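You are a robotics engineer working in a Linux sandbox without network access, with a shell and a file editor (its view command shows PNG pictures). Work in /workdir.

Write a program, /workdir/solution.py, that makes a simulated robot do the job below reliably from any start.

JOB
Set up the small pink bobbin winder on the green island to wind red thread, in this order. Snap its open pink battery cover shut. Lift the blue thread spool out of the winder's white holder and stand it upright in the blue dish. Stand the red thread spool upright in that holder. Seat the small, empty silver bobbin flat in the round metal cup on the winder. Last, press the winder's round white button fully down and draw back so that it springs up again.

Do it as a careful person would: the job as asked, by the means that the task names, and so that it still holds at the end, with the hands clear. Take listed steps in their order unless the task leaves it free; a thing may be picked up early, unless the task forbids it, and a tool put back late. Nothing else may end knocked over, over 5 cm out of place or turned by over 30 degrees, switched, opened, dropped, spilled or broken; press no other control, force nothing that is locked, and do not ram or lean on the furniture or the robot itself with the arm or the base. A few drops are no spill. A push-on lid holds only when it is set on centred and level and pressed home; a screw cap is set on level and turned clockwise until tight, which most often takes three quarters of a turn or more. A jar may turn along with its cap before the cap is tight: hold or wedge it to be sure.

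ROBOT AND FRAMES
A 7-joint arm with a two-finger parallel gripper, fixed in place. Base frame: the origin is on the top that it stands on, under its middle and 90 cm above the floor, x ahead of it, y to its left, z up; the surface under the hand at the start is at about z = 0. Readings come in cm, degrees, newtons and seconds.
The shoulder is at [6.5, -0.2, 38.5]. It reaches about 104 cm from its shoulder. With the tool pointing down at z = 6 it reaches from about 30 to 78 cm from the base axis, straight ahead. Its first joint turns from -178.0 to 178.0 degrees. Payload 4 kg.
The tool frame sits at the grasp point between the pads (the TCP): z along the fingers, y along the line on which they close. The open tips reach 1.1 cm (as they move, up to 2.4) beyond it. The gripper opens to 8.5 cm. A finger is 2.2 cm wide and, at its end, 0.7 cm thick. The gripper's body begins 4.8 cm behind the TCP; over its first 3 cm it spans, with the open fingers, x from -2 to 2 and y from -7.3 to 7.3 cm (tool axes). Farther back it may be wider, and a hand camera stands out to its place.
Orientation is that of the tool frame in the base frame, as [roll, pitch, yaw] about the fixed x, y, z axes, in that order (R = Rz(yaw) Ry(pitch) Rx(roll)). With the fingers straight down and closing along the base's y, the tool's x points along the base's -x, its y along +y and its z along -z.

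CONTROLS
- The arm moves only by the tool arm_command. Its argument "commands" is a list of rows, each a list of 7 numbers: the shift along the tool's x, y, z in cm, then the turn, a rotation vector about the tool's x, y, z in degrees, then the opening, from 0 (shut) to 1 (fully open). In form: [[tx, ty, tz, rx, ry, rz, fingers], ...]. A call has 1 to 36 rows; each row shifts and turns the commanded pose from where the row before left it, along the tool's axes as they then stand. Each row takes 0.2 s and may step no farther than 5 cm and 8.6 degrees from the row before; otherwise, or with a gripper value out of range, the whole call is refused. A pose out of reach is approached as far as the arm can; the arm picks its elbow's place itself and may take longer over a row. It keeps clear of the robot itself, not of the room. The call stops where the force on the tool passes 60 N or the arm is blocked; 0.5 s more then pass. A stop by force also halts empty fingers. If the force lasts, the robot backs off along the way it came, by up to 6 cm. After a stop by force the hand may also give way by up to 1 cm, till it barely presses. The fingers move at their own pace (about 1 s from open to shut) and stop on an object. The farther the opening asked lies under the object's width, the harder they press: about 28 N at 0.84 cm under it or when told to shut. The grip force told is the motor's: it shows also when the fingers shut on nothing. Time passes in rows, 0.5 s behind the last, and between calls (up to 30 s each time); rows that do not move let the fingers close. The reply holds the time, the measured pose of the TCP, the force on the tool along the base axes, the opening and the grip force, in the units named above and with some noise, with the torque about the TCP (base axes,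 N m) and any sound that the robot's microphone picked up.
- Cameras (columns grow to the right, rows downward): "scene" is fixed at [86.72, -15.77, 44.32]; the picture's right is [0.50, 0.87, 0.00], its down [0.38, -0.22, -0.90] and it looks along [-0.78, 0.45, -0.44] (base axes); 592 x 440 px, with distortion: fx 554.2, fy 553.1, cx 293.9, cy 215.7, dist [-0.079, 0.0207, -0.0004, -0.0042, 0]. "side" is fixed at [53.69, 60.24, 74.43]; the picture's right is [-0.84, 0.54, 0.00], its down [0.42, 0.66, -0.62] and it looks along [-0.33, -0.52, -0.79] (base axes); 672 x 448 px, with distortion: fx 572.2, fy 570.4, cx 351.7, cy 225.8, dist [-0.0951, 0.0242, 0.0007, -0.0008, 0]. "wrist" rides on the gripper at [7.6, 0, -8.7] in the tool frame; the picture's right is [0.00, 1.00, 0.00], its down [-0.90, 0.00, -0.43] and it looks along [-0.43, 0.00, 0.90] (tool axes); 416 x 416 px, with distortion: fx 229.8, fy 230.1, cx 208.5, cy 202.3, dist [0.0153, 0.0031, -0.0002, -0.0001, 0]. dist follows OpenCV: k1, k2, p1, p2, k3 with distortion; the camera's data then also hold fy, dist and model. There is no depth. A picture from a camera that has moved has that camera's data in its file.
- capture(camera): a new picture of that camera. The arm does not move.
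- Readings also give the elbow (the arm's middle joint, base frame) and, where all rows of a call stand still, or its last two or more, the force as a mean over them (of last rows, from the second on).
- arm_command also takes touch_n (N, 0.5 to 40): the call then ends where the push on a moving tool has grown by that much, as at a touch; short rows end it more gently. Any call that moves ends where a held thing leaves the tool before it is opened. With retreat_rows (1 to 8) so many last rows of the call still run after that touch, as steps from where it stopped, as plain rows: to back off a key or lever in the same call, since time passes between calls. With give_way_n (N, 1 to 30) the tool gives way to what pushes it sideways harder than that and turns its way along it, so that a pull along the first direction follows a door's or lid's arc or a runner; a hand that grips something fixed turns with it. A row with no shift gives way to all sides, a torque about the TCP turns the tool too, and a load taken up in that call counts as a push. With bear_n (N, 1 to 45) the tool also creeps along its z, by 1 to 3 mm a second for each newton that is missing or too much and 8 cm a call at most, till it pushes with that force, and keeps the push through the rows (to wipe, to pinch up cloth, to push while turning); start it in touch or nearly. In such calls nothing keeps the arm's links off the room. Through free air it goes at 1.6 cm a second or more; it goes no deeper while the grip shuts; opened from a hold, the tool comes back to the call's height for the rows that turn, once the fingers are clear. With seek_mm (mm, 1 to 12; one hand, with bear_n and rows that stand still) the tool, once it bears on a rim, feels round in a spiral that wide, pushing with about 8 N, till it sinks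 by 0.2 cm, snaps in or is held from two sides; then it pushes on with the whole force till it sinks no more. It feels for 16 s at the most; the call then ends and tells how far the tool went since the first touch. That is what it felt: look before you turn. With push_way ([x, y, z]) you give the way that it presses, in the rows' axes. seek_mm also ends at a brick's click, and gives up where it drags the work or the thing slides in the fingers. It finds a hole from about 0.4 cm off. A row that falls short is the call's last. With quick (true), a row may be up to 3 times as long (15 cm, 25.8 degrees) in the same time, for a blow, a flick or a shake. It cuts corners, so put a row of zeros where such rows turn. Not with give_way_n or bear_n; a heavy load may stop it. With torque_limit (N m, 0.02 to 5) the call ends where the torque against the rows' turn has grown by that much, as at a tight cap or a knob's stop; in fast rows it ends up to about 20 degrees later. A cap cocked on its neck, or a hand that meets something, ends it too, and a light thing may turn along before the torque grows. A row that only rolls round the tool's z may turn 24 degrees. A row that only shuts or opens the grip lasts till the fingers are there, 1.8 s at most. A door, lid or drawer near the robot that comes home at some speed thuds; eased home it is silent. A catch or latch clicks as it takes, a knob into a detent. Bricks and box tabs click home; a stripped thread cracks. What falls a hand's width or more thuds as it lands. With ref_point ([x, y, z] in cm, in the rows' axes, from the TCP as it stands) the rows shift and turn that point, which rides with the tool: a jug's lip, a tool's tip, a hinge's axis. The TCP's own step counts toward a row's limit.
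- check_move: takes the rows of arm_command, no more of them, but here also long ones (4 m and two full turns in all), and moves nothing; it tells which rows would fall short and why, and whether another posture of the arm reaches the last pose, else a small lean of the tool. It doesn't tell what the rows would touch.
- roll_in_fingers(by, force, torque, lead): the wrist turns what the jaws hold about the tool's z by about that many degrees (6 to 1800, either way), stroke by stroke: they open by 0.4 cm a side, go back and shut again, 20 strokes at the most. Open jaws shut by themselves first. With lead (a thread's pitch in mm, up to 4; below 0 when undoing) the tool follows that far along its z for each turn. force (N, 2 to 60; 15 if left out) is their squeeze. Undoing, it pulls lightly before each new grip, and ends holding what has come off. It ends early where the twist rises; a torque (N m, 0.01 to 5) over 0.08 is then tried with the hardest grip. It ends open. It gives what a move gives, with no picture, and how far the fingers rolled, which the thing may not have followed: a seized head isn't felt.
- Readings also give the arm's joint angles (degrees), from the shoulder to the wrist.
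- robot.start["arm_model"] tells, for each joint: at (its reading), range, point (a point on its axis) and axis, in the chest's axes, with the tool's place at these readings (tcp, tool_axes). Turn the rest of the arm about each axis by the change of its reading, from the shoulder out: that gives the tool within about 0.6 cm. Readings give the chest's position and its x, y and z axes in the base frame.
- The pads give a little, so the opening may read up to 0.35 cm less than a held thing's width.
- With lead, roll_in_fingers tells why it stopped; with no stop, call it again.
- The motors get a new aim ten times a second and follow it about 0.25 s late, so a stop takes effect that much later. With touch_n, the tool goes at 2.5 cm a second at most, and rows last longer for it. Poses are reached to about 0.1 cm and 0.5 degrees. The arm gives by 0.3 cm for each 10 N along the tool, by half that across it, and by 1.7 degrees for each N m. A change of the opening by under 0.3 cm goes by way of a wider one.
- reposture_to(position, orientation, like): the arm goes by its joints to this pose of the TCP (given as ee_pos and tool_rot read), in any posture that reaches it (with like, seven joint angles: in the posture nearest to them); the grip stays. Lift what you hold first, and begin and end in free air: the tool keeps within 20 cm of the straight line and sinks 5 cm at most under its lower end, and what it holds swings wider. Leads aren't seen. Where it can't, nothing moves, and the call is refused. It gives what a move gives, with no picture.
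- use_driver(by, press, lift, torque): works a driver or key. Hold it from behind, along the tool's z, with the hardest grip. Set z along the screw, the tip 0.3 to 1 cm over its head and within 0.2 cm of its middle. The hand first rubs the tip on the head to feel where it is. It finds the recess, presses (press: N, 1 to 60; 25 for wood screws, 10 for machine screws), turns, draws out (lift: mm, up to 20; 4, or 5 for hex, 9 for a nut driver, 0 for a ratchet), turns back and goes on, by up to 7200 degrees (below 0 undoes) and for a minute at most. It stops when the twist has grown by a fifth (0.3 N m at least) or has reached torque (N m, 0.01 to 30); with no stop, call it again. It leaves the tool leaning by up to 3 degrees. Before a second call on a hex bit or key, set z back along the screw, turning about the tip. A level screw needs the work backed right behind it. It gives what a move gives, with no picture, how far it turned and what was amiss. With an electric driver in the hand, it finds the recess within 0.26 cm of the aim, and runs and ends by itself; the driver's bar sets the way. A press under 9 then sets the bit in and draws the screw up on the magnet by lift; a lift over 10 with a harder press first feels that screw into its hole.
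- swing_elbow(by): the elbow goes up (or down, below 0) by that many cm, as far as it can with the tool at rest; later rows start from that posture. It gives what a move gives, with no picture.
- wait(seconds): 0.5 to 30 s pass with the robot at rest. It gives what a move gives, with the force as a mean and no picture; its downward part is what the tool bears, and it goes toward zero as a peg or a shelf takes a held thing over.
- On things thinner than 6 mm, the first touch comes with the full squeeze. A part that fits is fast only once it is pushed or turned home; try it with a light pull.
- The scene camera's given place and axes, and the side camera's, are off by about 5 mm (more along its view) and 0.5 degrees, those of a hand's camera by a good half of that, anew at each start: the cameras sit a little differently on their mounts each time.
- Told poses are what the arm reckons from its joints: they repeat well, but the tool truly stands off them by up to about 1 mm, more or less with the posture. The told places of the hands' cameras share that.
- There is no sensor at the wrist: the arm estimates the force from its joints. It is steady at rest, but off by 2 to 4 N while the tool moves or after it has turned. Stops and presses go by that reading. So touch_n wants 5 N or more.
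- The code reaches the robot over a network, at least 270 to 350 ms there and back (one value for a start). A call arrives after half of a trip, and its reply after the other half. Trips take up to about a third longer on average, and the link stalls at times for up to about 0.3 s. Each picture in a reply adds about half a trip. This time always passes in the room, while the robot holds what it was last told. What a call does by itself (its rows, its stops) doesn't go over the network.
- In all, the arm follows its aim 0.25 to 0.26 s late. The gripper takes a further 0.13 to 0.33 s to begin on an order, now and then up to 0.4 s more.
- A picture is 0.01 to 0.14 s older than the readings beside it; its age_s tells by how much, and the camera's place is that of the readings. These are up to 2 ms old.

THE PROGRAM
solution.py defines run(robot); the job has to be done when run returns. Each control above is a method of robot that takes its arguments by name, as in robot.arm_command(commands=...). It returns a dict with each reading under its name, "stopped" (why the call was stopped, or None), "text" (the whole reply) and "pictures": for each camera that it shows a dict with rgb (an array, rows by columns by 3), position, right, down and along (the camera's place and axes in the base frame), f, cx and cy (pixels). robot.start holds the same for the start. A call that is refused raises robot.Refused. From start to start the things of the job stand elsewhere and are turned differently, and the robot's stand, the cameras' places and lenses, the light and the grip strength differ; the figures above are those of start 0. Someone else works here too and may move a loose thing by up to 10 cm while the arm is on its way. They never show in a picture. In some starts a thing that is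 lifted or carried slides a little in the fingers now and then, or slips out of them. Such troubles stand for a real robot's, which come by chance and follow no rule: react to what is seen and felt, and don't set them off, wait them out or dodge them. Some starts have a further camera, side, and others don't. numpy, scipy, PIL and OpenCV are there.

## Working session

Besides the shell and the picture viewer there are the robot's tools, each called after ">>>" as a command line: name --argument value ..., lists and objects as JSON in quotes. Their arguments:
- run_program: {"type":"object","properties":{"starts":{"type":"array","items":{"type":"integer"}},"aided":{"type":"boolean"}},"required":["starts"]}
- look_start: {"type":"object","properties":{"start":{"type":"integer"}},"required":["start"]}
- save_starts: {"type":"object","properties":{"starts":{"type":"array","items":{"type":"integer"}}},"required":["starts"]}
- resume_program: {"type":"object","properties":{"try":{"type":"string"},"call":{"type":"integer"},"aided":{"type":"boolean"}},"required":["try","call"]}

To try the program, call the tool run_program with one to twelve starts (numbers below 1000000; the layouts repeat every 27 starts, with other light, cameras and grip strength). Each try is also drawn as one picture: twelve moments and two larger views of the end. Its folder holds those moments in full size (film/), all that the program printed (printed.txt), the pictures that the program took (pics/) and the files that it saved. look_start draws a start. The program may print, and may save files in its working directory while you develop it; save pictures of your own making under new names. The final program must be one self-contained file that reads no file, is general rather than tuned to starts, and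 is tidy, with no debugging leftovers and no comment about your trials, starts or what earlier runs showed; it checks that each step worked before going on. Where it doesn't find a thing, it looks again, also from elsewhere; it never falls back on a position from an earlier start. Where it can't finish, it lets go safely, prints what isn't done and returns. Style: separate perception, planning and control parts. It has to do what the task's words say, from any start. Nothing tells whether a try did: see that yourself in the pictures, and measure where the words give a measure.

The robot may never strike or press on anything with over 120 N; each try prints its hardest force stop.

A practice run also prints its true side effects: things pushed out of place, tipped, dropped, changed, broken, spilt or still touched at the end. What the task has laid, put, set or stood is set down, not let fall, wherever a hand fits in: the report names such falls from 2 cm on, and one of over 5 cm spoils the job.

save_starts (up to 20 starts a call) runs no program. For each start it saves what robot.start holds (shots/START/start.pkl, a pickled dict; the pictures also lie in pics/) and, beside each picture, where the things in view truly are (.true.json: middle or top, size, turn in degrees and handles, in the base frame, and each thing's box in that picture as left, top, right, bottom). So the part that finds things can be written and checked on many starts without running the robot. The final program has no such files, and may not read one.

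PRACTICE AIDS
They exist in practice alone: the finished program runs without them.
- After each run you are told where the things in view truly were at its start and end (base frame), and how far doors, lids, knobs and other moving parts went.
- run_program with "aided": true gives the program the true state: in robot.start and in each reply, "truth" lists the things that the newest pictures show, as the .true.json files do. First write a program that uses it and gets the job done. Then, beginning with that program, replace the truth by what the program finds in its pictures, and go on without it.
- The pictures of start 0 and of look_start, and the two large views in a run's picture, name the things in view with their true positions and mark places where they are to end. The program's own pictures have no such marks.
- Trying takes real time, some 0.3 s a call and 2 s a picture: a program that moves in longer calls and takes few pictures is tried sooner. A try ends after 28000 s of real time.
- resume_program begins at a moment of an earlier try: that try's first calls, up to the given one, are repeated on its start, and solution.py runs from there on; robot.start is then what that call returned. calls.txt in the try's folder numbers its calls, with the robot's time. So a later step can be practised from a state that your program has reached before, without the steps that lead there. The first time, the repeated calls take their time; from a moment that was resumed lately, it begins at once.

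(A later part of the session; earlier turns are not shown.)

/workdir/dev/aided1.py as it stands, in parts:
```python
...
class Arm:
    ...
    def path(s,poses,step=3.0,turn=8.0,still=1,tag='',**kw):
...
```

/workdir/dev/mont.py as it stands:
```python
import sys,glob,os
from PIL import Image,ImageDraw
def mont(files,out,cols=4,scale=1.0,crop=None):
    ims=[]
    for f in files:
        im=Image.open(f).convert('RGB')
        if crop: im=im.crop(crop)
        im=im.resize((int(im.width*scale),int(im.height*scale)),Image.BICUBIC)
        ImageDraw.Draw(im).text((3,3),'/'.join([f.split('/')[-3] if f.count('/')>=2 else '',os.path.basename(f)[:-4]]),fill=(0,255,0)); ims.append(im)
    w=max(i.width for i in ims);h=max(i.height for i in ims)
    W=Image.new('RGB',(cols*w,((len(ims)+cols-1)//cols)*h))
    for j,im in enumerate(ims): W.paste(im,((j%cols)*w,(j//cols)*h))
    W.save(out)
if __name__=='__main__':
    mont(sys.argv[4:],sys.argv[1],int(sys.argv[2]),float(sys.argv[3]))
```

>>> run_program --starts '[2,5,6,7,10,13]' --aided true

```text
start 2: the program ran to its end; ended at 154 s after 93 calls; force stops 0; side effects: none; picture: runs/005_start2/film.png
truly, at the start (base frame, cm): winder battery cover middle [44.7, -6.5, 7.2], turned to 90.0 degrees (shut 0.0, open 90.0); thread spool middle [41.2, -8.0, 6.1], turned 0.0 degrees; button dish middle [39.0, 22.9, 1.8], turned -54.0 degrees; thread spool middle [33.9, 4.8, 2.5], turned 109.0 degrees; winder spool holder top [41.2, -8.0, 3.6], turned 90.0 degrees; empty bobbin middle [46.5, 10.8, 0.6], turned -113.0 degrees; inside of the winder spindle top [41.2, 1.0, 4.1], turned 90.0 degrees; winder button middle [45.4, 1.3, 3.9], slid to -0.0 (shut 0.0, open 0.3); heat press switch middle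 [68.6, 8.9, 15.9], turned to -0.0 degrees (shut 0.0, open 50.0); heat press dial middle [68.6, 14.1, 5.5], turned to 0.0 degrees (shut 0.0, open 180.0)
truly, at the end (base frame, cm): winder battery cover middle [46.3, -6.5, 5.0], turned to -0.0 degrees (shut 0.0, open 90.0); thread spool middle [38.9, 22.8, 2.9], turned 0.0 degrees; button dish middle [39.0, 22.9, 1.8], turned -54.0 degrees; thread spool middle [41.5, -8.8, 6.5], turned 145.0 degrees; winder spool holder top [41.2, -8.0, 3.6], turned 90.0 degrees; empty bobbin middle [41.2, 1.0, 4.9], turned -145.0 degrees; inside of the winder spindle top [41.3, 1.0, 4.1], turned 90.0 degrees; winder button middle [45.5, 1.3, 3.9], slid to -0.0 (shut 0.0, open 0.3); winder spindle middle [41.3, 1.0, 4.1], turned to 7161.3 degrees (shut 0.0, open 360.0); rechargeable battery middle [45.6, -6.5, 4.3], turned 90.0 degrees; bobbin winder middle [43.0, -3.5, 3.0], turned 90.0 degrees; heat press plug middle [59.5, -20.8, 12.7], turned 180.0 degrees; heat press cord middle [62.1, -14.5, 2.5]; heat press switch middle [68.6, 8.9, 15.9], turned to -0.0 degrees (shut 0.0, open 50.0); coat button middle [30.0, -22.5, 0.2], turned 0.0 degrees; heat press dial middle [68.6, 14.1, 5.5], turned to 0.0 degrees (shut 0.0, open 180.0)
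truly, parts that move: winder battery cover turns from 0 (shut) to 90 (open) degrees: 90 at the start, -0 to 90 on the way, -0 at the end; winder button slides from 0 (shut) to 3 (open) mm: -0 at the start, -0 to 2.9 on the way, -0 at the end; heat press switch turns from 0 (shut) to 50 (open) degrees: -0 at the start, -0 to -0 on the way, -0 at the end; heat press dial turns from 0 (shut) to 180 (open) degrees: 0 at the start, 0 to 0 on the way, 0 at the end; winder spindle turns from 0 (shut) to 360 (open) degrees: 0 at the start, 0 to 7161.3 on the way, 7161.3 at the end; winder battery bay spring slides from 0 (shut) to 3 (open) mm: 1.7 at the start, 1.7 to 1.7 on the way, 1.7 at the end
0)] [41.2, 1.0, 4.9] 17 [39.0, 22.9, 1.8] -0.0
 [41.2  1.  14. ] 132.3 [41.19, 1.08, 13.95] F [-1.1, -0.3, 0.1] 3.51   [39, 44, 56, 126, -58, 42, -33] | [([38.9, 22.8, 2.9], 0), ([41.5, -8.8, 6.5], 30)] [41.2, 1.0, 4.9] 17 [39.0, 22.9, 1.8] -0.0
   shot cup done [([38.9, 22.8, 2.9], 0), ([41.5, -8.8, 6.5], 30)] [41.2, 1.0, 4.9] [39.0, 22.9, 1.8]
grip [41.2  1.  14. ] 134.7 [41.19, 1.07, 13.93] F [-0.7, 0.2, 0.4] 8.53   [39, 44, 56, 126, -58, 42, -33] | [([38.9, 22.8, 2.9], 0), ([41.5, -8.8, 6.5], 30)] [41.2, 1.0, 4.9] 17 [39.0, 22.9, 1.8] -0.0
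 [43.  -0.5 14. ] 136.4 [42.92, -0.51, 13.97] F [1.2, 0.4, 1.6] 8.53   [37, 45, 56, 122, -57, 45, -34] | [([38.9, 22.8, 2.9], 0), ([41.5, -8.8, 6.5], 30)] [41.2, 1.0, 4.9] 17 [39.0, 22.9, 1.8] -0.0
   shot check [([38.9, 22.8, 2.9], 0), ([41.5, -8.8, 6.5], 30)] [41.2, 1.0, 4.9] [39.0, 22.9, 1.8]
grip [43.  -0.5 14. ] 139.2 [42.92, -0.51, 13.96] F [1.3, 0.4, 1.3] 0.0   [37, 45, 56, 122, -57, 44, -34] | [([38.9, 22.8, 2.9], 0), ([41.5, -8.8, 6.5], 30)] [41.2, 1.0, 4.9] 17 [39.0, 22.9, 1.8] -0.0
 [45.4  1.3 14. ] 140.4 [45.36, 1.4, 13.99] F [2.8, 0.4, 1.8] 0.0   [39, 48, 56, 117, -56, 48, -38] | [([38.9, 22.8, 2.9], 0), ([41.5, -8.8, 6.5], 30)] [41.2, 1.0, 4.9] 17 [39.0, 22.9, 1.8] -0.0
 [45.4  1.3  7.2] 142.1 [45.34, 1.29, 7.15] F [0.3, -0.1, 1.2] 0.0   [33, 55, 47, 118, -67, 40, -30] | [([38.9, 22.8, 2.9], 0), ([41.5, -8.8, 6.5], 30)] [41.2, 1.0, 4.9] 17 [39.0, 22.9, 1.8] -0.0
button [45.4  1.3  5. ] 147.0 [45.36, 1.3, 6.23] F [-1.1, 0.3, 3.1] 0.0 stopped in row 20: the force on the tool changed by as much  click [33, 56, 47, 118, -69, 40, -28] | [([38.9, 22.8, 2.9], 0), ([41.5, -8.8, 6.5], 30)] [41.2, 1.0, 4.9] 17 [39.0, 22.9, 1.8] 0.29
   shot pressed [([38.9, 22.8, 2.9], 0), ([41.5, -8.8, 6.5], 30)] [41.2, 1.0, 4.9] [39.0, 22.9, 1.8]
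 [45.4  1.3 15. ] 149.4 [45.46, 1.34, 14.9] F [-0.7, 0.9, -0.8] 0.0   [40, 47, 58, 117, -55, 49, -40] | [([38.9, 22.8, 2.9], 0), ([41.5, -8.8, 6.5], 30)] [41.3, 1.0, 4.9] 17 [39.0, 22.9, 1.8] -0.0
grip [45.4  1.3 15. ] 151.8 [45.45, 1.33, 14.95] F [-0.7, 0.1, -0.3] 8.53   [40, 47, 58, 117, -54, 49, -40] | [([38.9, 22.8, 2.9], 0), ([41.5, -8.8, 6.5], 30)] [41.3, 1.0, 4.9] 17 [39.0, 22.9, 1.8] -0.0
 [43.  -0.5 14. ] 153.7 [43.0, -0.49, 13.94] F [0.2, 0.2, 1.1] 8.53   [37, 46, 56, 122, -57, 45, -33] | [([38.9, 22.8, 2.9], 0), ([41.5, -8.8, 6.5], 29)] [41.3, 0.9, 4.9] 17 [39.0, 22.9, 1.8] -0.0
   shot end [([38.9, 22.8, 2.9], 0), ([41.5, -8.8, 6.5], 29)] [41.2, 0.9, 4.9] [39.0, 22.9, 1.8]

start 5: the program ran to its end; ended at 171 s after 93 calls; force stops 0; side effects: hanger is still touched; picture: runs/005_start5/film.png
truly, at the start (base frame, cm): winder battery cover middle [35.2, -28.0, 7.2], turned to 90.0 degrees (shut 0.0, open 90.0); thread spool middle [31.7, -26.6, 6.1], turned -45.0 degrees; button dish middle [52.5, -16.0, 1.8], turned -150.0 degrees; thread spool middle [22.7, -23.4, 2.5], turned -145.0 degrees; winder spool holder top [31.7, -26.6, 3.6], turned 45.0 degrees; empty bobbin middle [44.1, 4.6, 0.6], turned -37.0 degrees; inside of the winder spindle top [38.1, -20.2, 4.1], turned 45.0 degrees; winder button middle [41.2, -23.0, 3.9], slid to -0.0 (shut 0.0, open 0.3); winder spindle middle [38.1, -20.2, 4.1], turned to 0.0 degrees (shut 0.0, open 360.0)
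truly, at the end (base frame, cm): winder battery cover middle [36.3, -29.1, 5.0], turned to -0.0 degrees (shut 0.0, open 90.0); thread spool middle [52.5, -16.0, 2.9], turned -45.0 degrees; button dish middle [52.5, -16.0, 1.8], turned -150.0 degrees; thread spool middle [31.7, -26.6, 6.1], turned -156.0 degrees; winder spool holder top [31.7, -26.6, 3.6], turned 45.0 degrees; empty bobbin middle [38.0, -20.3, 4.7], turned 11.0 degrees; inside of the winder spindle top [38.1, -20.2, 4.1], turned 45.0 degrees; winder button middle [41.2, -23.0, 3.9], slid to -0.0 (shut 0.0, open 0.3); bobbin winder middle [36.1, -24.7, 3.0], turned 45.0 degrees; winder spindle middle [38.1, -20.2, 4.1], turned to 7405.7 degrees (shut 0.0, open 360.0); coat button middle [13.5, -28.9, 0.2], turned -45.0 degrees; heat press plug middle [30.9, -53.2, 12.7], turned 135.0 degrees; heat press cord middle [37.2, -50.6, 2.5]; heat press switch middle [58.4, -38.7, 15.9], turned to -0.0 degrees (shut 0.0, open 50.0); heat press dial middle [62.1, -35.0, 5.5], turned to 0.0 degrees (shut 0.0, open 180.0); heat press middle [63.8, -54.6, 8.5], turned 135.0 degrees
truly, parts that move: winder battery cover turns from 0 (shut) to 90 (open) degrees: 90 at the start, -0 to 90 on the way, -0 at the end; winder button slides from 0 (shut) to 3 (open) mm: -0 at the start, -0 to 2.9 on the way, -0 at the end; winder spindle turns from 0 (shut) to 360 (open) degrees: 0 at the start, -0.2 to 7405.7 on the way, 7405.7 at the end; heat press switch turns from 0 (shut) to 50 (open) degrees: -0 at the start, -0 to -0 on the way, -0 at the end; heat press dial turns from 0 (shut) to 180 (open) degrees: 0 at the start, 0 to 0 on the way, 0 at the end; winder battery bay spring slides from 0 (shut) to 3 (open)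 mm: 1.7 at the start, 1.7 to 1.7 on the way, 1.7 at the end
  [-42, 36, -13, 118, 17, 28, 61] | [([52.5, -16.0, 2.9], 0), ([31.6, -26.6, 6.1], 0)] [38.1, -20.2, 4.7] 0 [52.5, -16.0, 1.8] -0.0
   shot cup done [([52.5, -16.0, 2.9], 0), ([31.6, -26.6, 6.1], 0)] [38.1, -20.2, 4.7] [52.5, -16.0, 1.8]
grip [ 38.05 -20.2   14.  ] 150.0 [37.97, -20.18, 14.0] F [-1.0, 1.3, -0.2] 8.53   [-42, 36, -13, 118, 17, 28, 61] | [([52.5, -16.0, 2.9], 0), ([31.6, -26.6, 6.1], 0)] [38.1, -20.2, 4.7] 0 [52.5, -16.0, 1.8] -0.0
 [ 34.01 -26.8   14.  ] 152.0 [33.95, -26.85, 13.96] F [-0.5, 1.0, 1.3] 8.53   [-54, 36, -14, 117, 18, 28, 71] | [([52.5, -16.0, 2.9], 0), ([31.6, -26.6, 6.1], 0)] [38.1, -20.2, 4.7] 0 [52.5, -16.0, 1.8] -0.0
   shot check [([52.5, -16.0, 2.9], 0), ([31.6, -26.6, 6.1], 0)] [38.1, -20.2, 4.7] [52.5, -16.0, 1.8]
grip [ 34.01 -26.8   14.  ] 154.9 [33.95, -26.84, 13.95] F [-0.3, 0.8, 1.7] 0.0   [-54, 36, -14, 117, 18, 28, 71] | [([52.5, -16.0, 2.9], 0), ([31.6, -26.6, 6.1], 0)] [38.1, -20.2, 4.7] 0 [52.5, -16.0, 1.8] -0.0
 [ 41.25 -22.97  14.  ] 156.6 [41.18, -22.89, 14.0] F [-1.1, 1.7, 0.7] 0.0   [-43, 39, -14, 111, 16, 32, 63] | [([52.5, -16.0, 2.9], 0), ([31.6, -26.6, 6.1], 0)] [38.1, -20.2, 4.7] 0 [52.5, -16.0, 1.8] -0.0
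 [ 41.25 -22.97   7.2 ] 158.2 [41.18, -22.94, 7.18] F [-1.5, 0.5, 0.4] 0.0   [-40, 47, -10, 112, 19, 22, 60] | [([52.5, -16.0, 2.9], 0), ([31.6, -26.6, 6.1], 0)] [38.1, -20.2, 4.7] 0 [52.5, -16.0, 1.8] -0.0
button [ 41.25 -22.97   5.  ] 163.8 [41.26, -22.97, 6.2] F [0.8, 0.8, 3.1] 0.0 stopped in row 23: the force on the tool changed by as much  click [-40, 49, -9, 112, 20, 21, 60] | [([52.5, -16.0, 2.9], 0), ([31.7, -26.6, 6.1], 0)] [38.1, -20.2, 4.7] 0 [52.5, -16.0, 1.8] 0.29
   shot pressed [([52.5, -16.0, 2.9], 0), ([31.7, -26.6, 6.1], 0)] [38.1, -20.3, 4.7] [52.5, -16.0, 1.8]
 [ 41.25 -22.97  15.  ] 166.0 [41.18, -22.97, 14.97] F [0.6, 0.2, -0.3] 0.0   [-44, 38, -15, 111, 16, 34, 63] | [([52.5, -16.0, 2.9], 0), ([31.7, -26.6, 6.1], 0)] [38.0, -20.2, 4.7] 0 [52.5, -16.0, 1.8] -0.0
grip [ 41.25 -22.97  15.  ] 168.3 [41.19, -22.97, 14.92] F [0.9, 0.3, -0.3] 8.53   [-43, 38, -15, 110, 16, 34, 63] | [([52.5, -16.0, 2.9], 0), ([31.7, -26.6, 6.1], 0)] [38.1, -20.2, 4.7] 0 [52.5, -16.0, 1.8] -0.0
 [ 34.01 -26.8   14.  ] 170.4 [34.04, -26.81, 13.95] F [0.1, 0.9, -0.1] 8.53   [-54, 36, -15, 117, 19, 28, 71] | [([52.5, -16.0, 2.9], 0), ([31.7, -26.6, 6.1], 0)] [38.1, -20.1, 4.7] 0 [52.5, -16.0, 1.8] -0.0
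   shot end [([52.5, -16.0, 2.9], 0), ([31.7, -26.6, 6.1], 0)] [38.1, -20.2, 4.7] [52.5, -16.0, 1.8]

start 6: the program ran to its end; ended at 165 s after 93 calls; force stops 0; side effects: none; picture: runs/005_start6/film.png
truly, at the start (base frame, cm): winder battery cover middle [44.7, -3.3, 7.2], turned to 90.0 degrees (shut 0.0, open 90.0); thread spool middle [41.2, -4.8, 6.1], turned 0.0 degrees; button dish middle [52.8, 20.8, 1.8], turned -160.0 degrees; thread spool middle [23.8, -22.0, 2.5], turned 162.0 degrees; winder spool holder top [41.2, -4.8, 3.6], turned 90.0 degrees; empty bobbin middle [31.2, 12.9, 0.6], turned -65.0 degrees; inside of the winder spindle top [41.2, 4.2, 4.1], turned 90.0 degrees; winder button middle [45.4, 4.5, 3.9], slid to -0.0 (shut 0.0, open 0.3); heat press plug middle [59.5, -25.8, 12.7], turned 180.0 degrees; heat press switch middle [68.6, 3.9, 15.9], turned to -0.0 degrees (shut 0.0, open 50.0); heat press cord middle [62.1, -19.5, 2.5]; rechargeable battery middle [45.6, -3.2, 4.3], turned 90.0 degrees; bobbin winder middle [43.0, -0.3, 3.0], turned 90.0 degrees; winder spindle middle [41.2, 4.2, 4.1], turned to 0.0 degrees (shut 0.0, open 360.0); heat press lid middle [89.0, -5.0, 28.5], turned to 57.7 degrees (shut 0.0, open 58.0); coat button middle [30.0, -19.3, 0.2], turned 0.0 degrees
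truly, at the end (base frame, cm): winder battery cover middle [46.3, -3.4, 5.0], turned to -0.0 degrees (shut 0.0, open 90.0); thread spool middle [52.8, 20.8, 2.9], turned 0.0 degrees; button dish middle [52.8, 20.8, 1.8], turned -160.0 degrees; thread spool middle [41.3, -4.8, 6.1], turned -28.0 degrees; winder spool holder top [41.2, -4.8, 3.6], turned 90.0 degrees; empty bobbin middle [41.3, 4.1, 4.7], turned -1.0 degrees; inside of the winder spindle top [41.3, 4.2, 4.1], turned 90.0 degrees; winder button middle [45.5, 4.5, 3.9], slid to -0.0 (shut 0.0, open 0.3); winder spindle middle [41.3, 4.2, 4.1], turned to 6894.5 degrees (shut 0.0, open 360.0); bobbin winder middle [43.0, -0.3, 3.0], turned 90.0 degrees; heat press switch middle [68.6, 3.9, 15.9], turned to -0.0 degrees (shut 0.0, open 50.0); heat press dial middle [68.6, 9.1, 5.5], turned to 0.0 degrees (shut 0.0, open 180.0); coat button middle [30.0, -19.3, 0.2], turned 0.0 degrees; heat press cord middle [62.1, -19.5, 2.5]; heat press plug middle [59.5, -25.8, 12.7], turned 180.0 degrees; heat press middle [83.7, -3.5, 8.5], turned -180.0 degrees
truly, parts that move: winder battery cover turns from 0 (shut) to 90 (open) degrees: 90 at the start, -0 to 90 on the way, -0 at the end; winder button slides from 0 (shut) to 3 (open) mm: -0 at the start, -0 to 2.9 on the way, -0 at the end; heat press switch turns from 0 (shut) to 50 (open) degrees: -0 at the start, -0 to -0 on the way, -0 at the end; winder spindle turns from 0 (shut) to 360 (open) degrees: 0 at the start, -0.1 to 6894.5 on the way, 6894.5 at the end; heat press lid turns from 0 (shut) to 58 (open) degrees: 57.7 at the start, 57.7 to 57.7 on the way, 57.7 at the end; heat press dial turns from 0 (shut) to 180 (open) degrees: 0 at the start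, 0 to 0 on the way, 0 at the end; winder battery bay spring slides from 0 (shut) to 3 (open) mm: 1.7 at the start, 1.7 to 1.7 on the way, 1.7 at the end; top island drawer slides from 0 (shut) to 408 (open) mm: 0 at the start, 0 to 0 on the way, 0 at the end
.2, -4.8, 6.1], 0)] [41.2, 4.2, 4.7] 0 [52.8, 20.8, 1.8] -0.0
 [41.2  4.2 14. ] 143.6 [41.24, 4.17, 14.0] F [-0.3, -0.5, -0.6] 3.56   [29, 36, 31, 124, -38, 30, -59] | [([52.8, 20.8, 2.9], 0), ([41.2, -4.8, 6.1], 0)] [41.2, 4.2, 4.7] 0 [52.8, 20.8, 1.8] -0.0
   shot cup done [([52.8, 20.8, 2.9], 0), ([41.2, -4.8, 6.1], 0)] [41.2, 4.2, 4.7] [52.8, 20.8, 1.8]
grip [41.2  4.2 14. ] 146.0 [41.23, 4.17, 13.98] F [-0.2, -1.0, -0.3] 8.48   [29, 36, 31, 124, -38, 30, -59] | [([52.8, 20.8, 2.9], 0), ([41.2, -4.8, 6.1], 0)] [41.2, 4.2, 4.7] 0 [52.8, 20.8, 1.8] -0.0
 [43.   2.7 14. ] 147.6 [43.04, 2.7, 13.97] F [0.4, -0.6, 0.2] 8.48   [27, 37, 32, 121, -37, 32, -58] | [([52.8, 20.8, 2.9], 0), ([41.2, -4.8, 6.1], 0)] [41.2, 4.2, 4.7] 0 [52.8, 20.8, 1.8] -0.0
   shot check [([52.8, 20.8, 2.9], 0), ([41.2, -4.8, 6.1], 0)] [41.2, 4.2, 4.7] [52.8, 20.8, 1.8]
grip [43.   2.7 14. ] 150.4 [43.05, 2.7, 13.97] F [0.1, -0.5, 0.4] 0.0   [27, 37, 32, 121, -37, 32, -58] | [([52.8, 20.8, 2.9], 0), ([41.2, -4.8, 6.1], 0)] [41.2, 4.2, 4.7] 0 [52.8, 20.8, 1.8] -0.0
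 [45.4  4.5 14. ] 151.6 [45.43, 4.53, 13.94] F [-0.9, -2.2, 0.8] 0.0   [29, 39, 32, 116, -36, 35, -62] | [([52.8, 20.8, 2.9], 0), ([41.2, -4.8, 6.1], 0)] [41.2, 4.2, 4.7] 0 [52.8, 20.8, 1.8] -0.0
 [45.4  4.5  7.2] 153.2 [45.39, 4.51, 7.17] F [0.4, -1.2, 0.1] 0.0   [23, 47, 23, 117, -44, 24, -55] | [([52.8, 20.8, 2.9], 0), ([41.2, -4.8, 6.1], 0)] [41.2, 4.2, 4.7] 0 [52.8, 20.8, 1.8] -0.0
button [45.4  4.5  5. ] 158.4 [45.46, 4.55, 6.16] F [-0.6, -0.4, 3.0] 0.0 stopped in row 22: the force on the tool changed by as much  click [22, 48, 22, 117, -45, 23, -54] | [([52.8, 20.8, 2.9], 0), ([41.3, -4.8, 6.1], 0)] [41.3, 4.1, 4.7] 0 [52.8, 20.8, 1.8] 0.29
   shot pressed [([52.8, 20.8, 2.9], 0), ([41.3, -4.8, 6.1], 0)] [41.2, 4.2, 4.7] [52.8, 20.8, 1.8]
 [45.4  4.5 15. ] 160.6 [45.39, 4.43, 14.98] F [-0.1, -0.2, -1.4] 0.0   [30, 38, 34, 116, -35, 36, -62] | [([52.8, 20.8, 2.9], 0), ([41.3, -4.8, 6.1], 0)] [41.3, 4.2, 4.7] 0 [52.8, 20.8, 1.8] -0.0
grip [45.4  4.5 15. ] 162.8 [45.37, 4.42, 14.94] F [-0.1, 0.1, -0.8] 8.53   [30, 38, 34, 116, -35, 36, -62] | [([52.8, 20.8, 2.9], 0), ([41.3, -4.8, 6.1], 0)] [41.2, 4.1, 4.7] 0 [52.8, 20.8, 1.8] -0.0
 [43.   2.7 14. ] 164.7 [43.02, 2.73, 13.92] F [0.5, -0.6, -0.5] 8.53   [27, 37, 32, 121, -37, 31, -58] | [([52.8, 20.8, 2.9], 0), ([41.3, -4.8, 6.1], 0)] [41.2, 4.2, 4.7] 0 [52.8, 20.8, 1.8] -0.0
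   shot end [([52.8, 20.8, 2.9], 0), ([41.3, -4.8, 6.1], 0)] [41.3, 4.2, 4.7] [52.8, 20.8, 1.8]

start 7: the program ran to its end; ended at 159 s after 93 calls; force stops 0; side effects: none; picture: runs/005_start7/film.png
truly, at the start (base frame, cm): winder battery cover middle [47.9, 15.3, 7.2], turned to 90.0 degrees (shut 0.0, open 90.0); thread spool middle [46.5, 11.8, 6.1], turned 45.0 degrees; button dish middle [21.6, 26.8, 1.8], turned 52.0 degrees; thread spool middle [41.6, -16.3, 2.5], turned -62.0 degrees; winder spool holder top [46.5, 11.8, 3.6], turned 135.0 degrees; empty bobbin middle [31.4, 45.4, 0.6], turned -67.0 degrees; inside of the winder spindle top [40.1, 18.2, 4.1], turned 135.0 degrees; winder button middle [42.9, 21.3, 3.9], slid to -0.0 (shut 0.0, open 0.3); heat press switch middle [56.4, 40.7, 15.9], turned to -0.0 degrees (shut 0.0, open 50.0); heat press dial middle [52.7, 44.4, 5.5], turned to 0.0 degrees (shut 0.0, open 180.0); winder spindle middle [40.1, 18.2, 4.1], turned to 0.0 degrees (shut 0.0, open 360.0); rechargeable battery middle [48.5, 16.0, 4.3], turned 135.0 degrees; bobbin winder middle [44.6, 16.3, 3.0], turned 135.0 degrees; heat press lid middle [77.1, 48.8, 28.5], turned to 57.7 degrees (shut 0.0, open 58.0); heat press plug middle [70.9, 13.2, 12.7], turned -135.0 degrees; heat press middle [72.3, 46.1, 8.5], turned -135.0 degrees
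truly, at the end (base frame, cm): winder battery cover middle [49.1, 16.4, 5.0], turned to -0.0 degrees (shut 0.0, open 90.0); thread spool middle [21.6, 26.8, 2.9], turned 45.0 degrees; button dish middle [21.6, 26.8, 1.8], turned 52.0 degrees; thread spool middle [46.5, 11.8, 6.1], turned 108.0 degrees; winder spool holder top [46.5, 11.8, 3.6], turned 135.0 degrees; empty bobbin middle [40.2, 18.2, 4.7], turned 68.0 degrees; inside of the winder spindle top [40.2, 18.2, 4.1], turned 135.0 degrees; winder button middle [42.9, 21.4, 3.9], slid to -0.0 (shut 0.0, open 0.3); winder spindle middle [40.2, 18.2, 4.1], turned to 6966.5 degrees (shut 0.0, open 360.0); bobbin winder middle [44.6, 16.3, 3.0], turned 135.0 degrees; heat press switch middle [56.4, 40.7, 15.9], turned to -0.0 degrees (shut 0.0, open 50.0); heat press cord middle [68.3, 19.5, 2.5]; heat press plug middle [70.9, 13.2, 12.7], turned -135.0 degrees; coat button middle [48.8, -6.4, 0.2], turned 45.0 degrees; heat press dial middle [52.7, 44.4, 5.5], turned to 0.0 degrees (shut 0.0, open 180.0); heat press middle [72.3, 46.1, 8.5], turned -135.0 degrees
truly, parts that move: winder battery cover turns from 0 (shut) to 90 (open) degrees: 90 at the start, -0 to 90 on the way, -0 at the end; winder button slides from 0 (shut) to 3 (open) mm: -0 at the start, -0 to 2.9 on the way, -0 at the end; heat press switch turns from 0 (shut) to 50 (open) degrees: -0 at the start, -0 to -0 on the way, -0 at the end; heat press dial turns from 0 (shut) to 180 (open) degrees: 0 at the start, 0 to 0 on the way, 0 at the end; winder spindle turns from 0 (shut) to 360 (open) degrees: 0 at the start, -0.5 to 6966.5 on the way, 6966.5 at the end; heat press lid turns from 0 (shut) to 58 (open) degrees: 57.7 at the start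, 57.7 to 57.7 on the way, 57.7 at the end; winder battery bay spring slides from 0 (shut) to 3 (open) mm: 1.7 at the start, 1.7 to 1.7 on the way, 1.7 at the end; top island drawer slides from 0 (shut) to 408 (open) mm: 0 at the start, 0 to 0 on the way, 0 at the end
6.8, 1.8] -0.0
 [40.1  18.15 14.  ] 137.5 [40.11, 18.13, 14.03] F [2.3, -0.2, -3.2] 3.51   [59, 42, 45, 119, -48, 40, -27] | [([21.6, 26.8, 2.9], 0), ([46.5, 11.8, 6.1], 0)] [40.1, 18.2, 4.7] 0 [21.6, 26.8, 1.8] -0.0
   shot cup done [([21.6, 26.8, 2.9], 0), ([46.5, 11.8, 6.1], 0)] [40.1, 18.2, 4.7] [21.6, 26.8, 1.8]
grip [40.1  18.15 14.  ] 139.8 [40.1, 18.11, 13.99] F [2.6, -0.4, -3.0] 8.51   [59, 42, 45, 119, -48, 40, -27] | [([21.6, 26.8, 2.9], 0), ([46.5, 11.8, 6.1], 0)] [40.1, 18.2, 4.7] 0 [21.6, 26.8, 1.8] -0.0
 [42.45 18.36 14.  ] 141.4 [42.41, 18.29, 13.97] F [0.2, 0.9, -1.9] 8.51   [57, 44, 45, 115, -47, 42, -27] | [([21.6, 26.8, 2.9], 0), ([46.5, 11.8, 6.1], 0)] [40.1, 18.2, 4.7] 0 [21.6, 26.8, 1.8] -0.0
   shot check [([21.6, 26.8, 2.9], 0), ([46.5, 11.8, 6.1], 0)] [40.1, 18.2, 4.7] [21.6, 26.8, 1.8]
grip [42.45 18.36 14.  ] 144.0 [42.41, 18.29, 13.97] F [0.7, 0.7, -1.5] 0.0   [57, 44, 45, 115, -47, 42, -27] | [([21.6, 26.8, 2.9], 0), ([46.5, 11.8, 6.1], 0)] [40.1, 18.2, 4.7] 0 [21.6, 26.8, 1.8] -0.0
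 [42.87 21.35 14.  ] 145.4 [42.94, 21.34, 14.01] F [1.8, 0.1, -1.4] 0.0   [60, 46, 46, 111, -47, 45, -32] | [([21.6, 26.8, 2.9], 0), ([46.5, 11.8, 6.1], 0)] [40.1, 18.2, 4.7] 0 [21.6, 26.8, 1.8] -0.0
 [42.87 21.35  7.2 ] 147.0 [42.86, 21.3, 7.16] F [0.8, -0.5, -2.3] 0.0   [55, 52, 38, 112, -55, 36, -25] | [([21.6, 26.8, 2.9], 0), ([46.5, 11.8, 6.1], 0)] [40.1, 18.2, 4.7] 0 [21.6, 26.8, 1.8] -0.0
button [42.87 21.35  5.  ] 152.2 [42.9, 21.34, 6.18] F [0.0, 0.5, 3.3] 0.0 stopped in row 22: the force on the tool changed by as much  click [55, 54, 37, 112, -57, 35, -24] | [([21.6, 26.8, 2.9], 0), ([46.5, 11.8, 6.1], 0)] [40.2, 18.2, 4.7] 0 [21.6, 26.8, 1.8] 0.29
   shot pressed [([21.6, 26.8, 2.9], 0), ([46.5, 11.8, 6.1], 0)] [40.1, 18.2, 4.7] [21.6, 26.8, 1.8]
 [42.87 21.35 15.  ] 154.2 [42.82, 21.23, 14.93] F [-0.3, 0.5, -1.7] 0.0   [60, 44, 46, 111, -45, 45, -33] | [([21.6, 26.8, 2.9], 0), ([46.5, 11.8, 6.1], 0)] [40.2, 18.2, 4.7] 0 [21.6, 26.8, 1.8] -0.0
grip [42.87 21.35 15.  ] 156.6 [42.83, 21.22, 14.89] F [0.0, 0.7, -1.5] 8.51   [60, 44, 46, 111, -45, 45, -33] | [([21.6, 26.8, 2.9], 0), ([46.5, 11.8, 6.1], 0)] [40.2, 18.2, 4.7] 0 [21.6, 26.8, 1.8] -0.0
 [42.45 18.36 14.  ] 158.6 [42.43, 18.3, 13.96] F [-0.2, 1.5, -0.3] 8.51   [57, 44, 45, 115, -48, 42, -27] | [([21.6, 26.8, 2.9], 0), ([46.5, 11.8, 6.1], 0)] [40.2, 18.2, 4.7] 0 [21.6, 26.8, 1.8] -0.0
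   shot end [([21.6, 26.8, 2.9], 0), ([46.5, 11.8, 6.1], 0)] [40.2, 18.2, 4.7] [21.6, 26.8, 1.8]

start 10: the program ran to its end; ended at 161 s after 93 calls; force stops 0; side effects: none; picture: runs/005_start10/film.png
truly, at the start (base frame, cm): winder battery cover middle [11.3, -44.7, 7.2], turned to 90.0 degrees (shut 0.0, open 90.0); thread spool middle [9.8, -41.2, 6.1], turned -90.0 degrees; button dish middle [30.3, -50.0, 1.8], turned -90.0 degrees; thread spool middle [10.1, -31.4, 2.5], turned -158.0 degrees; winder spool holder top [9.8, -41.2, 3.6], turned 0.0 degrees; empty bobbin middle [15.1, -23.4, 0.6], turned 157.0 degrees; inside of the winder spindle top [18.8, -41.2, 4.1], turned 0.0 degrees; winder button middle [19.1, -45.4, 3.9], slid to -0.0 (shut 0.0, open 0.3); rechargeable battery middle [11.4, -45.6, 4.3], turned 0.0 degrees; winder spindle middle [18.8, -41.2, 4.1], turned to 0.0 degrees (shut 0.0, open 360.0); bobbin winder middle [14.3, -43.0, 3.0], turned 0.0 degrees; heat press switch middle [8.9, -68.7, 15.9], turned to -0.0 degrees (shut 0.0, open 50.0); heat press dial middle [14.1, -68.7, 5.5], turned to 0.0 degrees (shut 0.0, open 180.0); coat button middle [-4.7, -30.0, 0.2], turned -90.0 degrees; heat press plug middle [-20.8, -59.5, 12.7], turned 90.0 degrees
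truly, at the end (base frame, cm): winder battery cover middle [11.2, -46.3, 5.0], turned to -0.0 degrees (shut 0.0, open 90.0); thread spool middle [30.3, -49.9, 2.9], turned -90.0 degrees; button dish middle [30.3, -50.0, 1.8], turned -90.0 degrees; thread spool middle [9.8, -41.2, 6.1], turned -167.0 degrees; winder spool holder top [9.8, -41.2, 3.6], turned 0.0 degrees; empty bobbin middle [18.7, -41.3, 4.7], turned 149.0 degrees; inside of the winder spindle top [18.8, -41.3, 4.1], turned 0.0 degrees; winder button middle [19.0, -45.5, 3.9], slid to -0.0 (shut 0.0, open 0.3); rechargeable battery middle [11.3, -45.6, 4.3], turned -1.0 degrees; bobbin winder middle [14.3, -43.0, 3.0], turned 0.0 degrees; winder spindle middle [18.8, -41.3, 4.1], turned to 7362.3 degrees (shut 0.0, open 360.0); coat button middle [-4.7, -30.0, 0.2], turned -90.0 degrees; heat press switch middle [8.9, -68.7, 15.9], turned to -0.0 degrees (shut 0.0, open 50.0); heat press dial middle [14.1, -68.7, 5.5], turned to 0.0 degrees (shut 0.0, open 180.0); heat press cord middle [-14.5, -62.1, 2.5]; heat press plug middle [-20.8, -59.5, 12.7], turned 90.0 degrees
truly, parts that move: winder battery cover turns from 0 (shut) to 90 (open) degrees: 90 at the start, -0 to 90 on the way, -0 at the end; winder button slides from 0 (shut) to 3 (open) mm: -0 at the start, -0 to 2.9 on the way, -0 at the end; winder spindle turns from 0 (shut) to 360 (open) degrees: 0 at the start, -0.3 to 7362.3 on the way, 7362.3 at the end; heat press switch turns from 0 (shut) to 50 (open) degrees: -0 at the start, -0 to -0 on the way, -0 at the end; heat press dial turns from 0 (shut) to 180 (open) degrees: 0 at the start, 0 to 0 on the way, 0 at the end; winder battery bay spring slides from 0 (shut) to 3 (open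) mm: 1.7 at the start, 1.7 to 1.7 on the way, 1.7 at the end; top island drawer slides from 0 (shut) to 408 (open) mm: 0 at the start, 0 to 0 on the way, 0 at the end
-41.18, 13.99] F [1.0, 1.7, 0.0] 3.52   [-105, 51, -50, 108, 52, 48, 27] | [([30.3, -49.9, 2.9], 0), ([9.8, -41.2, 6.1], 0)] [18.8, -41.2, 4.7] 0 [30.3, -50.0, 1.8] -0.0
   shot cup done [([30.3, -49.9, 2.9], 0), ([9.8, -41.2, 6.1], 0)] [18.8, -41.2, 4.7] [30.3, -50.0, 1.8]
grip [ 18.8 -41.2  14. ] 140.2 [18.71, -41.17, 13.97] F [0.9, 1.5, 0.1] 8.47   [-105, 51, -50, 108, 52, 48, 27] | [([30.3, -49.9, 2.9], 0), ([9.8, -41.2, 6.1], 0)] [18.8, -41.2, 4.7] 0 [30.3, -50.0, 1.8] -0.0
 [ 11.3 -43.   14. ] 142.2 [11.26, -42.97, 14.02] F [0.5, 1.7, 0.2] 8.47   [-115, 51, -51, 108, 54, 49, 36] | [([30.3, -49.9, 2.9], 0), ([9.8, -41.2, 6.1], 0)] [18.8, -41.2, 4.7] 0 [30.3, -50.0, 1.8] -0.0
   shot check [([30.3, -49.9, 2.9], 0), ([9.8, -41.2, 6.1], 0)] [18.8, -41.2, 4.7] [30.3, -50.0, 1.8]
grip [ 11.3 -43.   14. ] 145.0 [11.26, -42.97, 14.02] F [0.7, 1.5, 0.3] 0.0   [-115, 51, -51, 108, 54, 49, 36] | [([30.3, -49.9, 2.9], 0), ([9.8, -41.2, 6.1], 0)] [18.8, -41.2, 4.7] 0 [30.3, -50.0, 1.8] -0.0
 [ 19.1 -45.4  14. ] 146.6 [19.1, -45.35, 14.02] F [0.6, 0.4, -0.3] 0.0   [-104, 54, -51, 100, 52, 53, 31] | [([30.3, -49.9, 2.9], 0), ([9.8, -41.2, 6.1], 0)] [18.8, -41.2, 4.7] 0 [30.3, -50.0, 1.8] -0.0
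 [ 19.1 -45.4   7.2] 148.2 [19.11, -45.4, 7.26] F [-0.3, -0.3, 0.4] 0.0   [-100, 60, -44, 100, 58, 45, 27] | [([30.3, -49.9, 2.9], 0), ([9.8, -41.2, 6.1], 0)] [18.8, -41.2, 4.7] 0 [30.3, -50.0, 1.8] -0.0
button [ 19.1 -45.4   5. ] 153.8 [19.1, -45.4, 6.2] F [1.1, 0.1, 2.3] 0.0 stopped in row 23: the force on the tool changed by as much  click [-100, 61, -43, 100, 59, 44, 26] | [([30.3, -49.9, 2.9], 0), ([9.8, -41.2, 6.1], 0)] [18.9, -41.3, 4.7] 0 [30.3, -50.0, 1.8] 0.29
   shot pressed [([30.3, -49.9, 2.9], 0), ([9.8, -41.2, 6.1], 0)] [18.7, -41.4, 4.7] [30.3, -50.0, 1.8]
 [ 19.1 -45.4  15. ] 156.0 [19.08, -45.38, 14.91] F [0.5, 1.4, -0.9] 0.0   [-104, 53, -51, 99, 51, 54, 32] | [([30.3, -49.9, 2.9], 0), ([9.8, -41.2, 6.1], 0)] [18.7, -41.2, 4.7] 0 [30.3, -50.0, 1.8] -0.0
grip [ 19.1 -45.4  15. ] 158.4 [19.09, -45.39, 14.92] F [0.5, 1.5, -1.1] 8.53   [-104, 53, -51, 99, 51, 54, 32] | [([30.3, -49.9, 2.9], 0), ([9.8, -41.2, 6.1], 0)] [18.8, -41.2, 4.7] 0 [30.3, -50.0, 1.8] -0.0
 [ 11.3 -43.   14. ] 160.5 [11.24, -43.0, 13.96] F [2.4, 1.1, -0.4] 8.53   [-115, 51, -51, 107, 53, 49, 36] | [([30.3, -49.9, 2.9], 0), ([9.8, -41.2, 6.1], 0)] [18.7, -41.2, 4.7] 0 [30.3, -50.0, 1.8] -0.0
   shot end [([30.3, -49.9, 2.9], 0), ([9.8, -41.2, 6.1], 0)] [18.9, -41.3, 4.7] [30.3, -50.0, 1.8]

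start 13: the program ran to its end; ended at 170 s after 93 calls; force stops 0; side effects: none; picture: runs/005_start13/film.png
truly, at the start (base frame, cm): winder battery cover middle [49.6, 1.0, 7.2], turned to 90.0 degrees (shut 0.0, open 90.0); thread spool middle [46.1, -0.5, 6.1], turned 0.0 degrees; button dish middle [49.9, 25.1, 1.8], turned 89.0 degrees; thread spool middle [37.2, -30.3, 2.5], turned 66.0 degrees; winder spool holder top [46.1, -0.5, 3.6], turned 90.0 degrees; empty bobbin middle [31.0, 21.5, 0.6], turned -136.0 degrees; inside of the winder spindle top [46.1, 8.5, 4.1], turned 90.0 degrees; winder button middle [50.3, 8.8, 3.9], slid to -0.0 (shut 0.0, open 0.3); heat press plug middle [59.5, -25.8, 12.7], turned 180.0 degrees; coat button middle [34.9, -15.0, 0.2], turned 0.0 degrees; heat press cord middle [62.1, -19.5, 2.5]; rechargeable battery middle [50.5, 1.1, 4.3], turned 90.0 degrees; bobbin winder middle [47.9, 4.0, 3.0], turned 90.0 degrees; winder spindle middle [46.1, 8.5, 4.1], turned to 0.0 degrees (shut 0.0, open 360.0); heat press switch middle [68.6, 3.9, 15.9], turned to -0.0 degrees (shut 0.0, open 50.0)
truly, at the end (base frame, cm): winder battery cover middle [51.2, 1.0, 5.0], turned to -0.0 degrees (shut 0.0, open 90.0); thread spool middle [49.9, 25.0, 2.9], turned 0.0 degrees; button dish middle [49.9, 25.1, 1.8], turned 89.0 degrees; thread spool middle [46.1, -0.5, 6.1], turned 56.0 degrees; winder spool holder top [46.1, -0.5, 3.6], turned 90.0 degrees; empty bobbin middle [46.2, 8.4, 4.7], turned 117.0 degrees; inside of the winder spindle top [46.1, 8.5, 4.1], turned 90.0 degrees; winder button middle [50.3, 8.8, 3.9], slid to -0.0 (shut 0.0, open 0.3); rechargeable battery middle [50.5,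 1.1, 4.3], turned 90.0 degrees; bobbin winder middle [47.9, 4.0, 3.0], turned 90.0 degrees; winder spindle middle [46.1, 8.5, 4.1], turned to 7262.0 degrees (shut 0.0, open 360.0); heat press switch middle [68.6, 3.9, 15.9], turned to -0.0 degrees (shut 0.0, open 50.0); heat press dial middle [68.6, 9.1, 5.5], turned to 0.0 degrees (shut 0.0, open 180.0); coat button middle [34.9, -15.0, 0.2], turned 0.0 degrees; heat press cord middle [62.1, -19.5, 2.5]; heat press plug middle [59.5, -25.8, 12.7], turned 180.0 degrees
truly, parts that move: winder battery cover turns from 0 (shut) to 90 (open) degrees: 90 at the start, -0 to 90 on the way, -0 at the end; winder button slides from 0 (shut) to 3 (open) mm: -0 at the start, -0 to 3 on the way, -0 at the end; winder spindle turns from 0 (shut) to 360 (open) degrees: 0 at the start, 0 to 7262 on the way, 7262 at the end; heat press switch turns from 0 (shut) to 50 (open) degrees: -0 at the start, -0 to -0 on the way, -0 at the end; heat press dial turns from 0 (shut) to 180 (open) degrees: 0 at the start, 0 to 0 on the way, 0 at the end; winder battery bay spring slides from 0 (shut) to 3 (open) mm: 1.7 at the start, 1.7 to 1.7 on the way, 1.7 at the end; top island drawer slides from 0 (shut) to 408 (open) mm: 0 at the start, 0 to 0 on the way, 0 at the end
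, ([46.1, -0.5, 6.1], 0)] [46.1, 8.4, 4.7] 0 [49.9, 25.1, 1.8] -0.0
 [46.1  8.5 14. ] 146.6 [46.1, 8.51, 13.99] F [-1.6, -0.1, -1.3] 3.52   [-23, 52, -56, 112, 58, 50, 25] | [([49.9, 25.0, 2.9], 0), ([46.1, -0.5, 6.1], 0)] [46.1, 8.4, 4.7] 0 [49.9, 25.1, 1.8] -0.0
   shot cup done [([49.9, 25.0, 2.9], 0), ([46.1, -0.5, 6.1], 0)] [46.1, 8.4, 4.7] [49.9, 25.1, 1.8]
grip [46.1  8.5 14. ] 149.1 [46.09, 8.52, 13.96] F [-1.8, -0.1, -1.0] 8.52   [-23, 52, -56, 112, 58, 50, 25] | [([49.9, 25.0, 2.9], 0), ([46.1, -0.5, 6.1], 0)] [46.1, 8.4, 4.7] 0 [49.9, 25.1, 1.8] -0.0
 [47.9  1.  14. ] 151.1 [47.85, 0.97, 14.02] F [-1.7, 1.3, -0.4] 8.52   [-34, 53, -57, 110, 59, 52, 36] | [([49.9, 25.0, 2.9], 0), ([46.1, -0.5, 6.1], 0)] [46.1, 8.4, 4.7] 0 [49.9, 25.1, 1.8] -0.0
   shot check [([49.9, 25.0, 2.9], 0), ([46.1, -0.5, 6.1], 0)] [46.1, 8.4, 4.7] [49.9, 25.1, 1.8]
grip [47.9  1.  14. ] 153.9 [47.86, 0.97, 14.01] F [-1.7, 1.0, -0.7] 0.0   [-34, 53, -57, 110, 59, 52, 36] | [([49.9, 25.0, 2.9], 0), ([46.1, -0.5, 6.1], 0)] [46.1, 8.4, 4.7] 0 [49.9, 25.1, 1.8] -0.0
 [50.3  8.8 14. ] 155.6 [50.3, 8.79, 13.98] F [-0.7, -0.5, -1.7] 0.0   [-22, 56, -56, 104, 57, 54, 30] | [([49.9, 25.0, 2.9], 0), ([46.1, -0.5, 6.1], 0)] [46.1, 8.4, 4.7] 0 [49.9, 25.1, 1.8] -0.0
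 [50.3  8.8  7.2] 157.3 [50.28, 8.8, 7.13] F [-2.2, -0.6, -1.4] 0.0   [-19, 62, -50, 105, 65, 48, 25] | [([49.9, 25.0, 2.9], 0), ([46.1, -0.5, 6.1], 0)] [46.1, 8.4, 4.7] 0 [49.9, 25.1, 1.8] -0.0
button [50.3  8.8  5. ] 162.7 [50.33, 8.8, 6.21] F [0.9, 0.3, 2.4] 0.0 stopped in row 22: the force on the tool changed by as much  click [-19, 63, -48, 105, 66, 47, 24] | [([49.9, 25.0, 2.9], 0), ([46.1, -0.5, 6.1], 0)] [46.0, 8.5, 4.7] 0 [49.9, 25.1, 1.8] 0.3
   shot pressed [([49.9, 25.0, 2.9], 0), ([46.1, -0.5, 6.1], 0)] [46.2, 8.6, 4.7] [49.9, 25.1, 1.8]
 [50.3  8.8 15. ] 164.8 [50.29, 8.81, 15.01] F [-0.5, 0.8, 0.0] 0.0   [-23, 54, -57, 103, 56, 55, 31] | [([49.9, 25.0, 2.9], 0), ([46.1, -0.5, 6.1], 0)] [46.1, 8.4, 4.7] 0 [49.9, 25.1, 1.8] -0.0
grip [50.3  8.8 15. ] 167.1 [50.3, 8.8, 14.93] F [0.8, 0.8, -0.3] 8.52   [-23, 54, -57, 103, 56, 55, 31] | [([49.9, 25.0, 2.9], 0), ([46.1, -0.5, 6.1], 0)] [46.1, 8.6, 4.7] 0 [49.9, 25.1, 1.8] -0.0
 [47.9  1.  14. ] 169.2 [47.92, 1.03, 13.97] F [2.3, 0.4, 1.4] 8.52   [-34, 54, -57, 110, 59, 52, 36] | [([49.9, 25.0, 2.9], 0), ([46.1, -0.5, 6.1], 0)] [46.0, 8.5, 4.7] 0 [49.9, 25.1, 1.8] -0.0
   shot end [([49.9, 25.0, 2.9], 0), ([46.1, -0.5, 6.1], 0)] [46.2, 8.6, 4.7] [49.9, 25.1, 1.8]
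```

```bash
cd /workdir; cat > dev/rel.py <<'E'
import sys,pickle,numpy as np
from scipy.spatial.transform import Rotation as Rot
for run in sys.argv[1:]:
  L=pickle.load(open(f'runs/{run}/log.pkl','rb')); print(run)
  for i,e in enumerate(L):
    R=Rot.from_euler('xyz',e['rot'],degrees=True)
    for t in e['truth']:
        if t['name'] in('thread spool','empty bobbin'):
            d=R.inv().apply(np.array(t['centre'])-e['pos'])
            if np.linalg.norm(d)<5: print(' ',i,e['tag'],t['name'],d.round(2),'tilt',t['tilt'],'open',e['opening'])
E
python3 dev/rel.py 005_start2; grep -n "shot" runs/005_start2/printed.txt | cut -c1-140 | sed -n '10,28p'; python3 - <<'E'
import sys; sys.path.insert(0,'/workdir/dev')
from mont import mont; import glob
f=sorted(glob.glob('/workdir/runs/005_start2/pics/*wrist.png'))[1:]
mont([f[i] for i in (16,17,18,19,20,25,26,27)],'/workdir/dev/a.png',4,1.5,(90,130,330,350))
E
```

```text
005_start2
  7 blue pre thread spool [-0.01 -0.04  2.15] tilt 0 open 5.13
  8 blue grip thread spool [0.   0.07 2.17] tilt 0 open 2.87
  9 blue lifted thread spool [-0.02  0.09  2.15] tilt 0 open 2.87
  10 dish hover thread spool [ 0.09 -0.02  2.19] tilt 0 open 2.87
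  11 dish pre thread spool [0.07 0.01 2.14] tilt 0 open 2.87
  15 red pre thread spool [-0.03 -0.07  2.32] tilt 0 open 5.16
  16 red grip thread spool [0.   0.03 2.34] tilt 0 open 2.84
  17 red lifted thread spool [0.02 0.09 2.33] tilt 0 open 2.84
  18 holder hover thread spool [-0.05  0.08  2.34] tilt 0 open 2.84
  19 holder pre thread spool [-0.01  0.07  2.35] tilt 0 open 2.84
  23 bobbin pre empty bobbin [-0.06  0.03  2.35] tilt 0 open 4.21
  24 bobbin grip empty bobbin [-0.05  0.03  2.36] tilt 0 open 1.97
  25 bobbin lifted empty bobbin [-0.05  0.05  2.34] tilt 0 open 1.97
  26 cup hover empty bobbin [-0.1   0.11  2.36] tilt 0 open 1.97
  27 cup pre empty bobbin [-0.04  0.12  2.35] tilt 0 open 1.97
  30 pressed empty bobbin [0.3  4.16 1.34] tilt 17 open 0.0
30:   shot blue lifted [([41.1, -8.0, 11.3], 0), ([33.9, 4.8, 2.5], 0)] [46.5, 10.8, 0.6] [39.0, 22.9, 1.8]
32:   shot dish hover [([38.9, 22.9, 11.2], 0), ([33.9, 4.8, 2.5], 0)] [46.5, 10.8, 0.6] [39.0, 22.9, 1.8]
35:   shot dish pre [([38.9, 22.8, 5.0], 0), ([33.9, 4.8, 2.5], 0)] [46.5, 10.8, 0.6] [39.0, 22.9, 1.8]
39:   shot dish done [([38.9, 22.8, 2.9], 0), ([33.9, 4.8, 2.5], 0)] [46.5, 10.8, 0.6] [39.0, 22.9, 1.8]
41:   shot red far [([38.9, 22.8, 2.9], 0), ([33.9, 4.8, 2.5], 0)] [46.5, 10.8, 0.6] [39.0, 22.9, 1.8]
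44:   shot red hover [([38.9, 22.8, 2.9], 0), ([33.9, 4.8, 2.5], 0)] [46.5, 10.8, 0.6] [39.0, 22.9, 1.8]
47:   shot red pre [([38.9, 22.8, 2.9], 0), ([33.9, 4.8, 2.5], 0)] [46.5, 10.8, 0.6] [39.0, 22.9, 1.8]
49:   shot red grip [([38.9, 22.8, 2.9], 0), ([33.8, 4.8, 2.5], 0)] [46.5, 10.8, 0.6] [39.0, 22.9, 1.8]
51:   shot red lifted [([38.9, 22.8, 2.9], 0), ([33.7, 4.8, 11.2], 0)] [46.5, 10.8, 0.6] [39.0, 22.9, 1.8]
53:   shot holder hover [([38.9, 22.8, 2.9], 0), ([41.0, -8.0, 11.2], 0)] [46.5, 10.8, 0.6] [39.0, 22.9, 1.8]
56:   shot holder pre [([38.9, 22.8, 2.9], 0), ([41.0, -8.0, 8.3], 0)] [46.5, 10.8, 0.6] [39.0, 22.9, 1.8]
60:   shot holder done [([38.9, 22.8, 2.9], 0), ([41.5, -8.8, 6.5], 30)] [46.5, 10.8, 0.6] [39.0, 22.9, 1.8]
62:   shot bobbin far [([38.9, 22.8, 2.9], 0), ([41.5, -8.8, 6.5], 30)] [46.5, 10.8, 0.6] [39.0, 22.9, 1.8]
65:   shot bobbin hover [([38.9, 22.8, 2.9], 0), ([41.5, -8.8, 6.5], 30)] [46.5, 10.8, 0.6] [39.0, 22.9, 1.8]
68:   shot bobbin pre [([38.9, 22.8, 2.9], 0), ([41.5, -8.8, 6.5], 30)] [46.5, 10.8, 0.6] [39.0, 22.9, 1.8]
70:   shot bobbin grip [([38.9, 22.8, 2.9], 0), ([41.5, -8.8, 6.5], 30)] [46.5, 10.8, 0.6] [39.0, 22.9, 1.8]
72:   shot bobbin lifted [([38.9, 22.8, 2.9], 0), ([41.5, -8.8, 6.5], 30)] [46.4, 10.8, 11.2] [39.0, 22.9, 1.8]
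74:   shot cup hover [([38.9, 22.8, 2.9], 0), ([41.5, -8.8, 6.5], 30)] [41.1, 1.0, 11.2] [39.0, 22.9, 1.8]
77:   shot cup pre [([38.9, 22.8, 2.9], 0), ([41.5, -8.8, 6.5], 30)] [41.1, 1.0, 6.9] [39.0, 22.9, 1.8]
```

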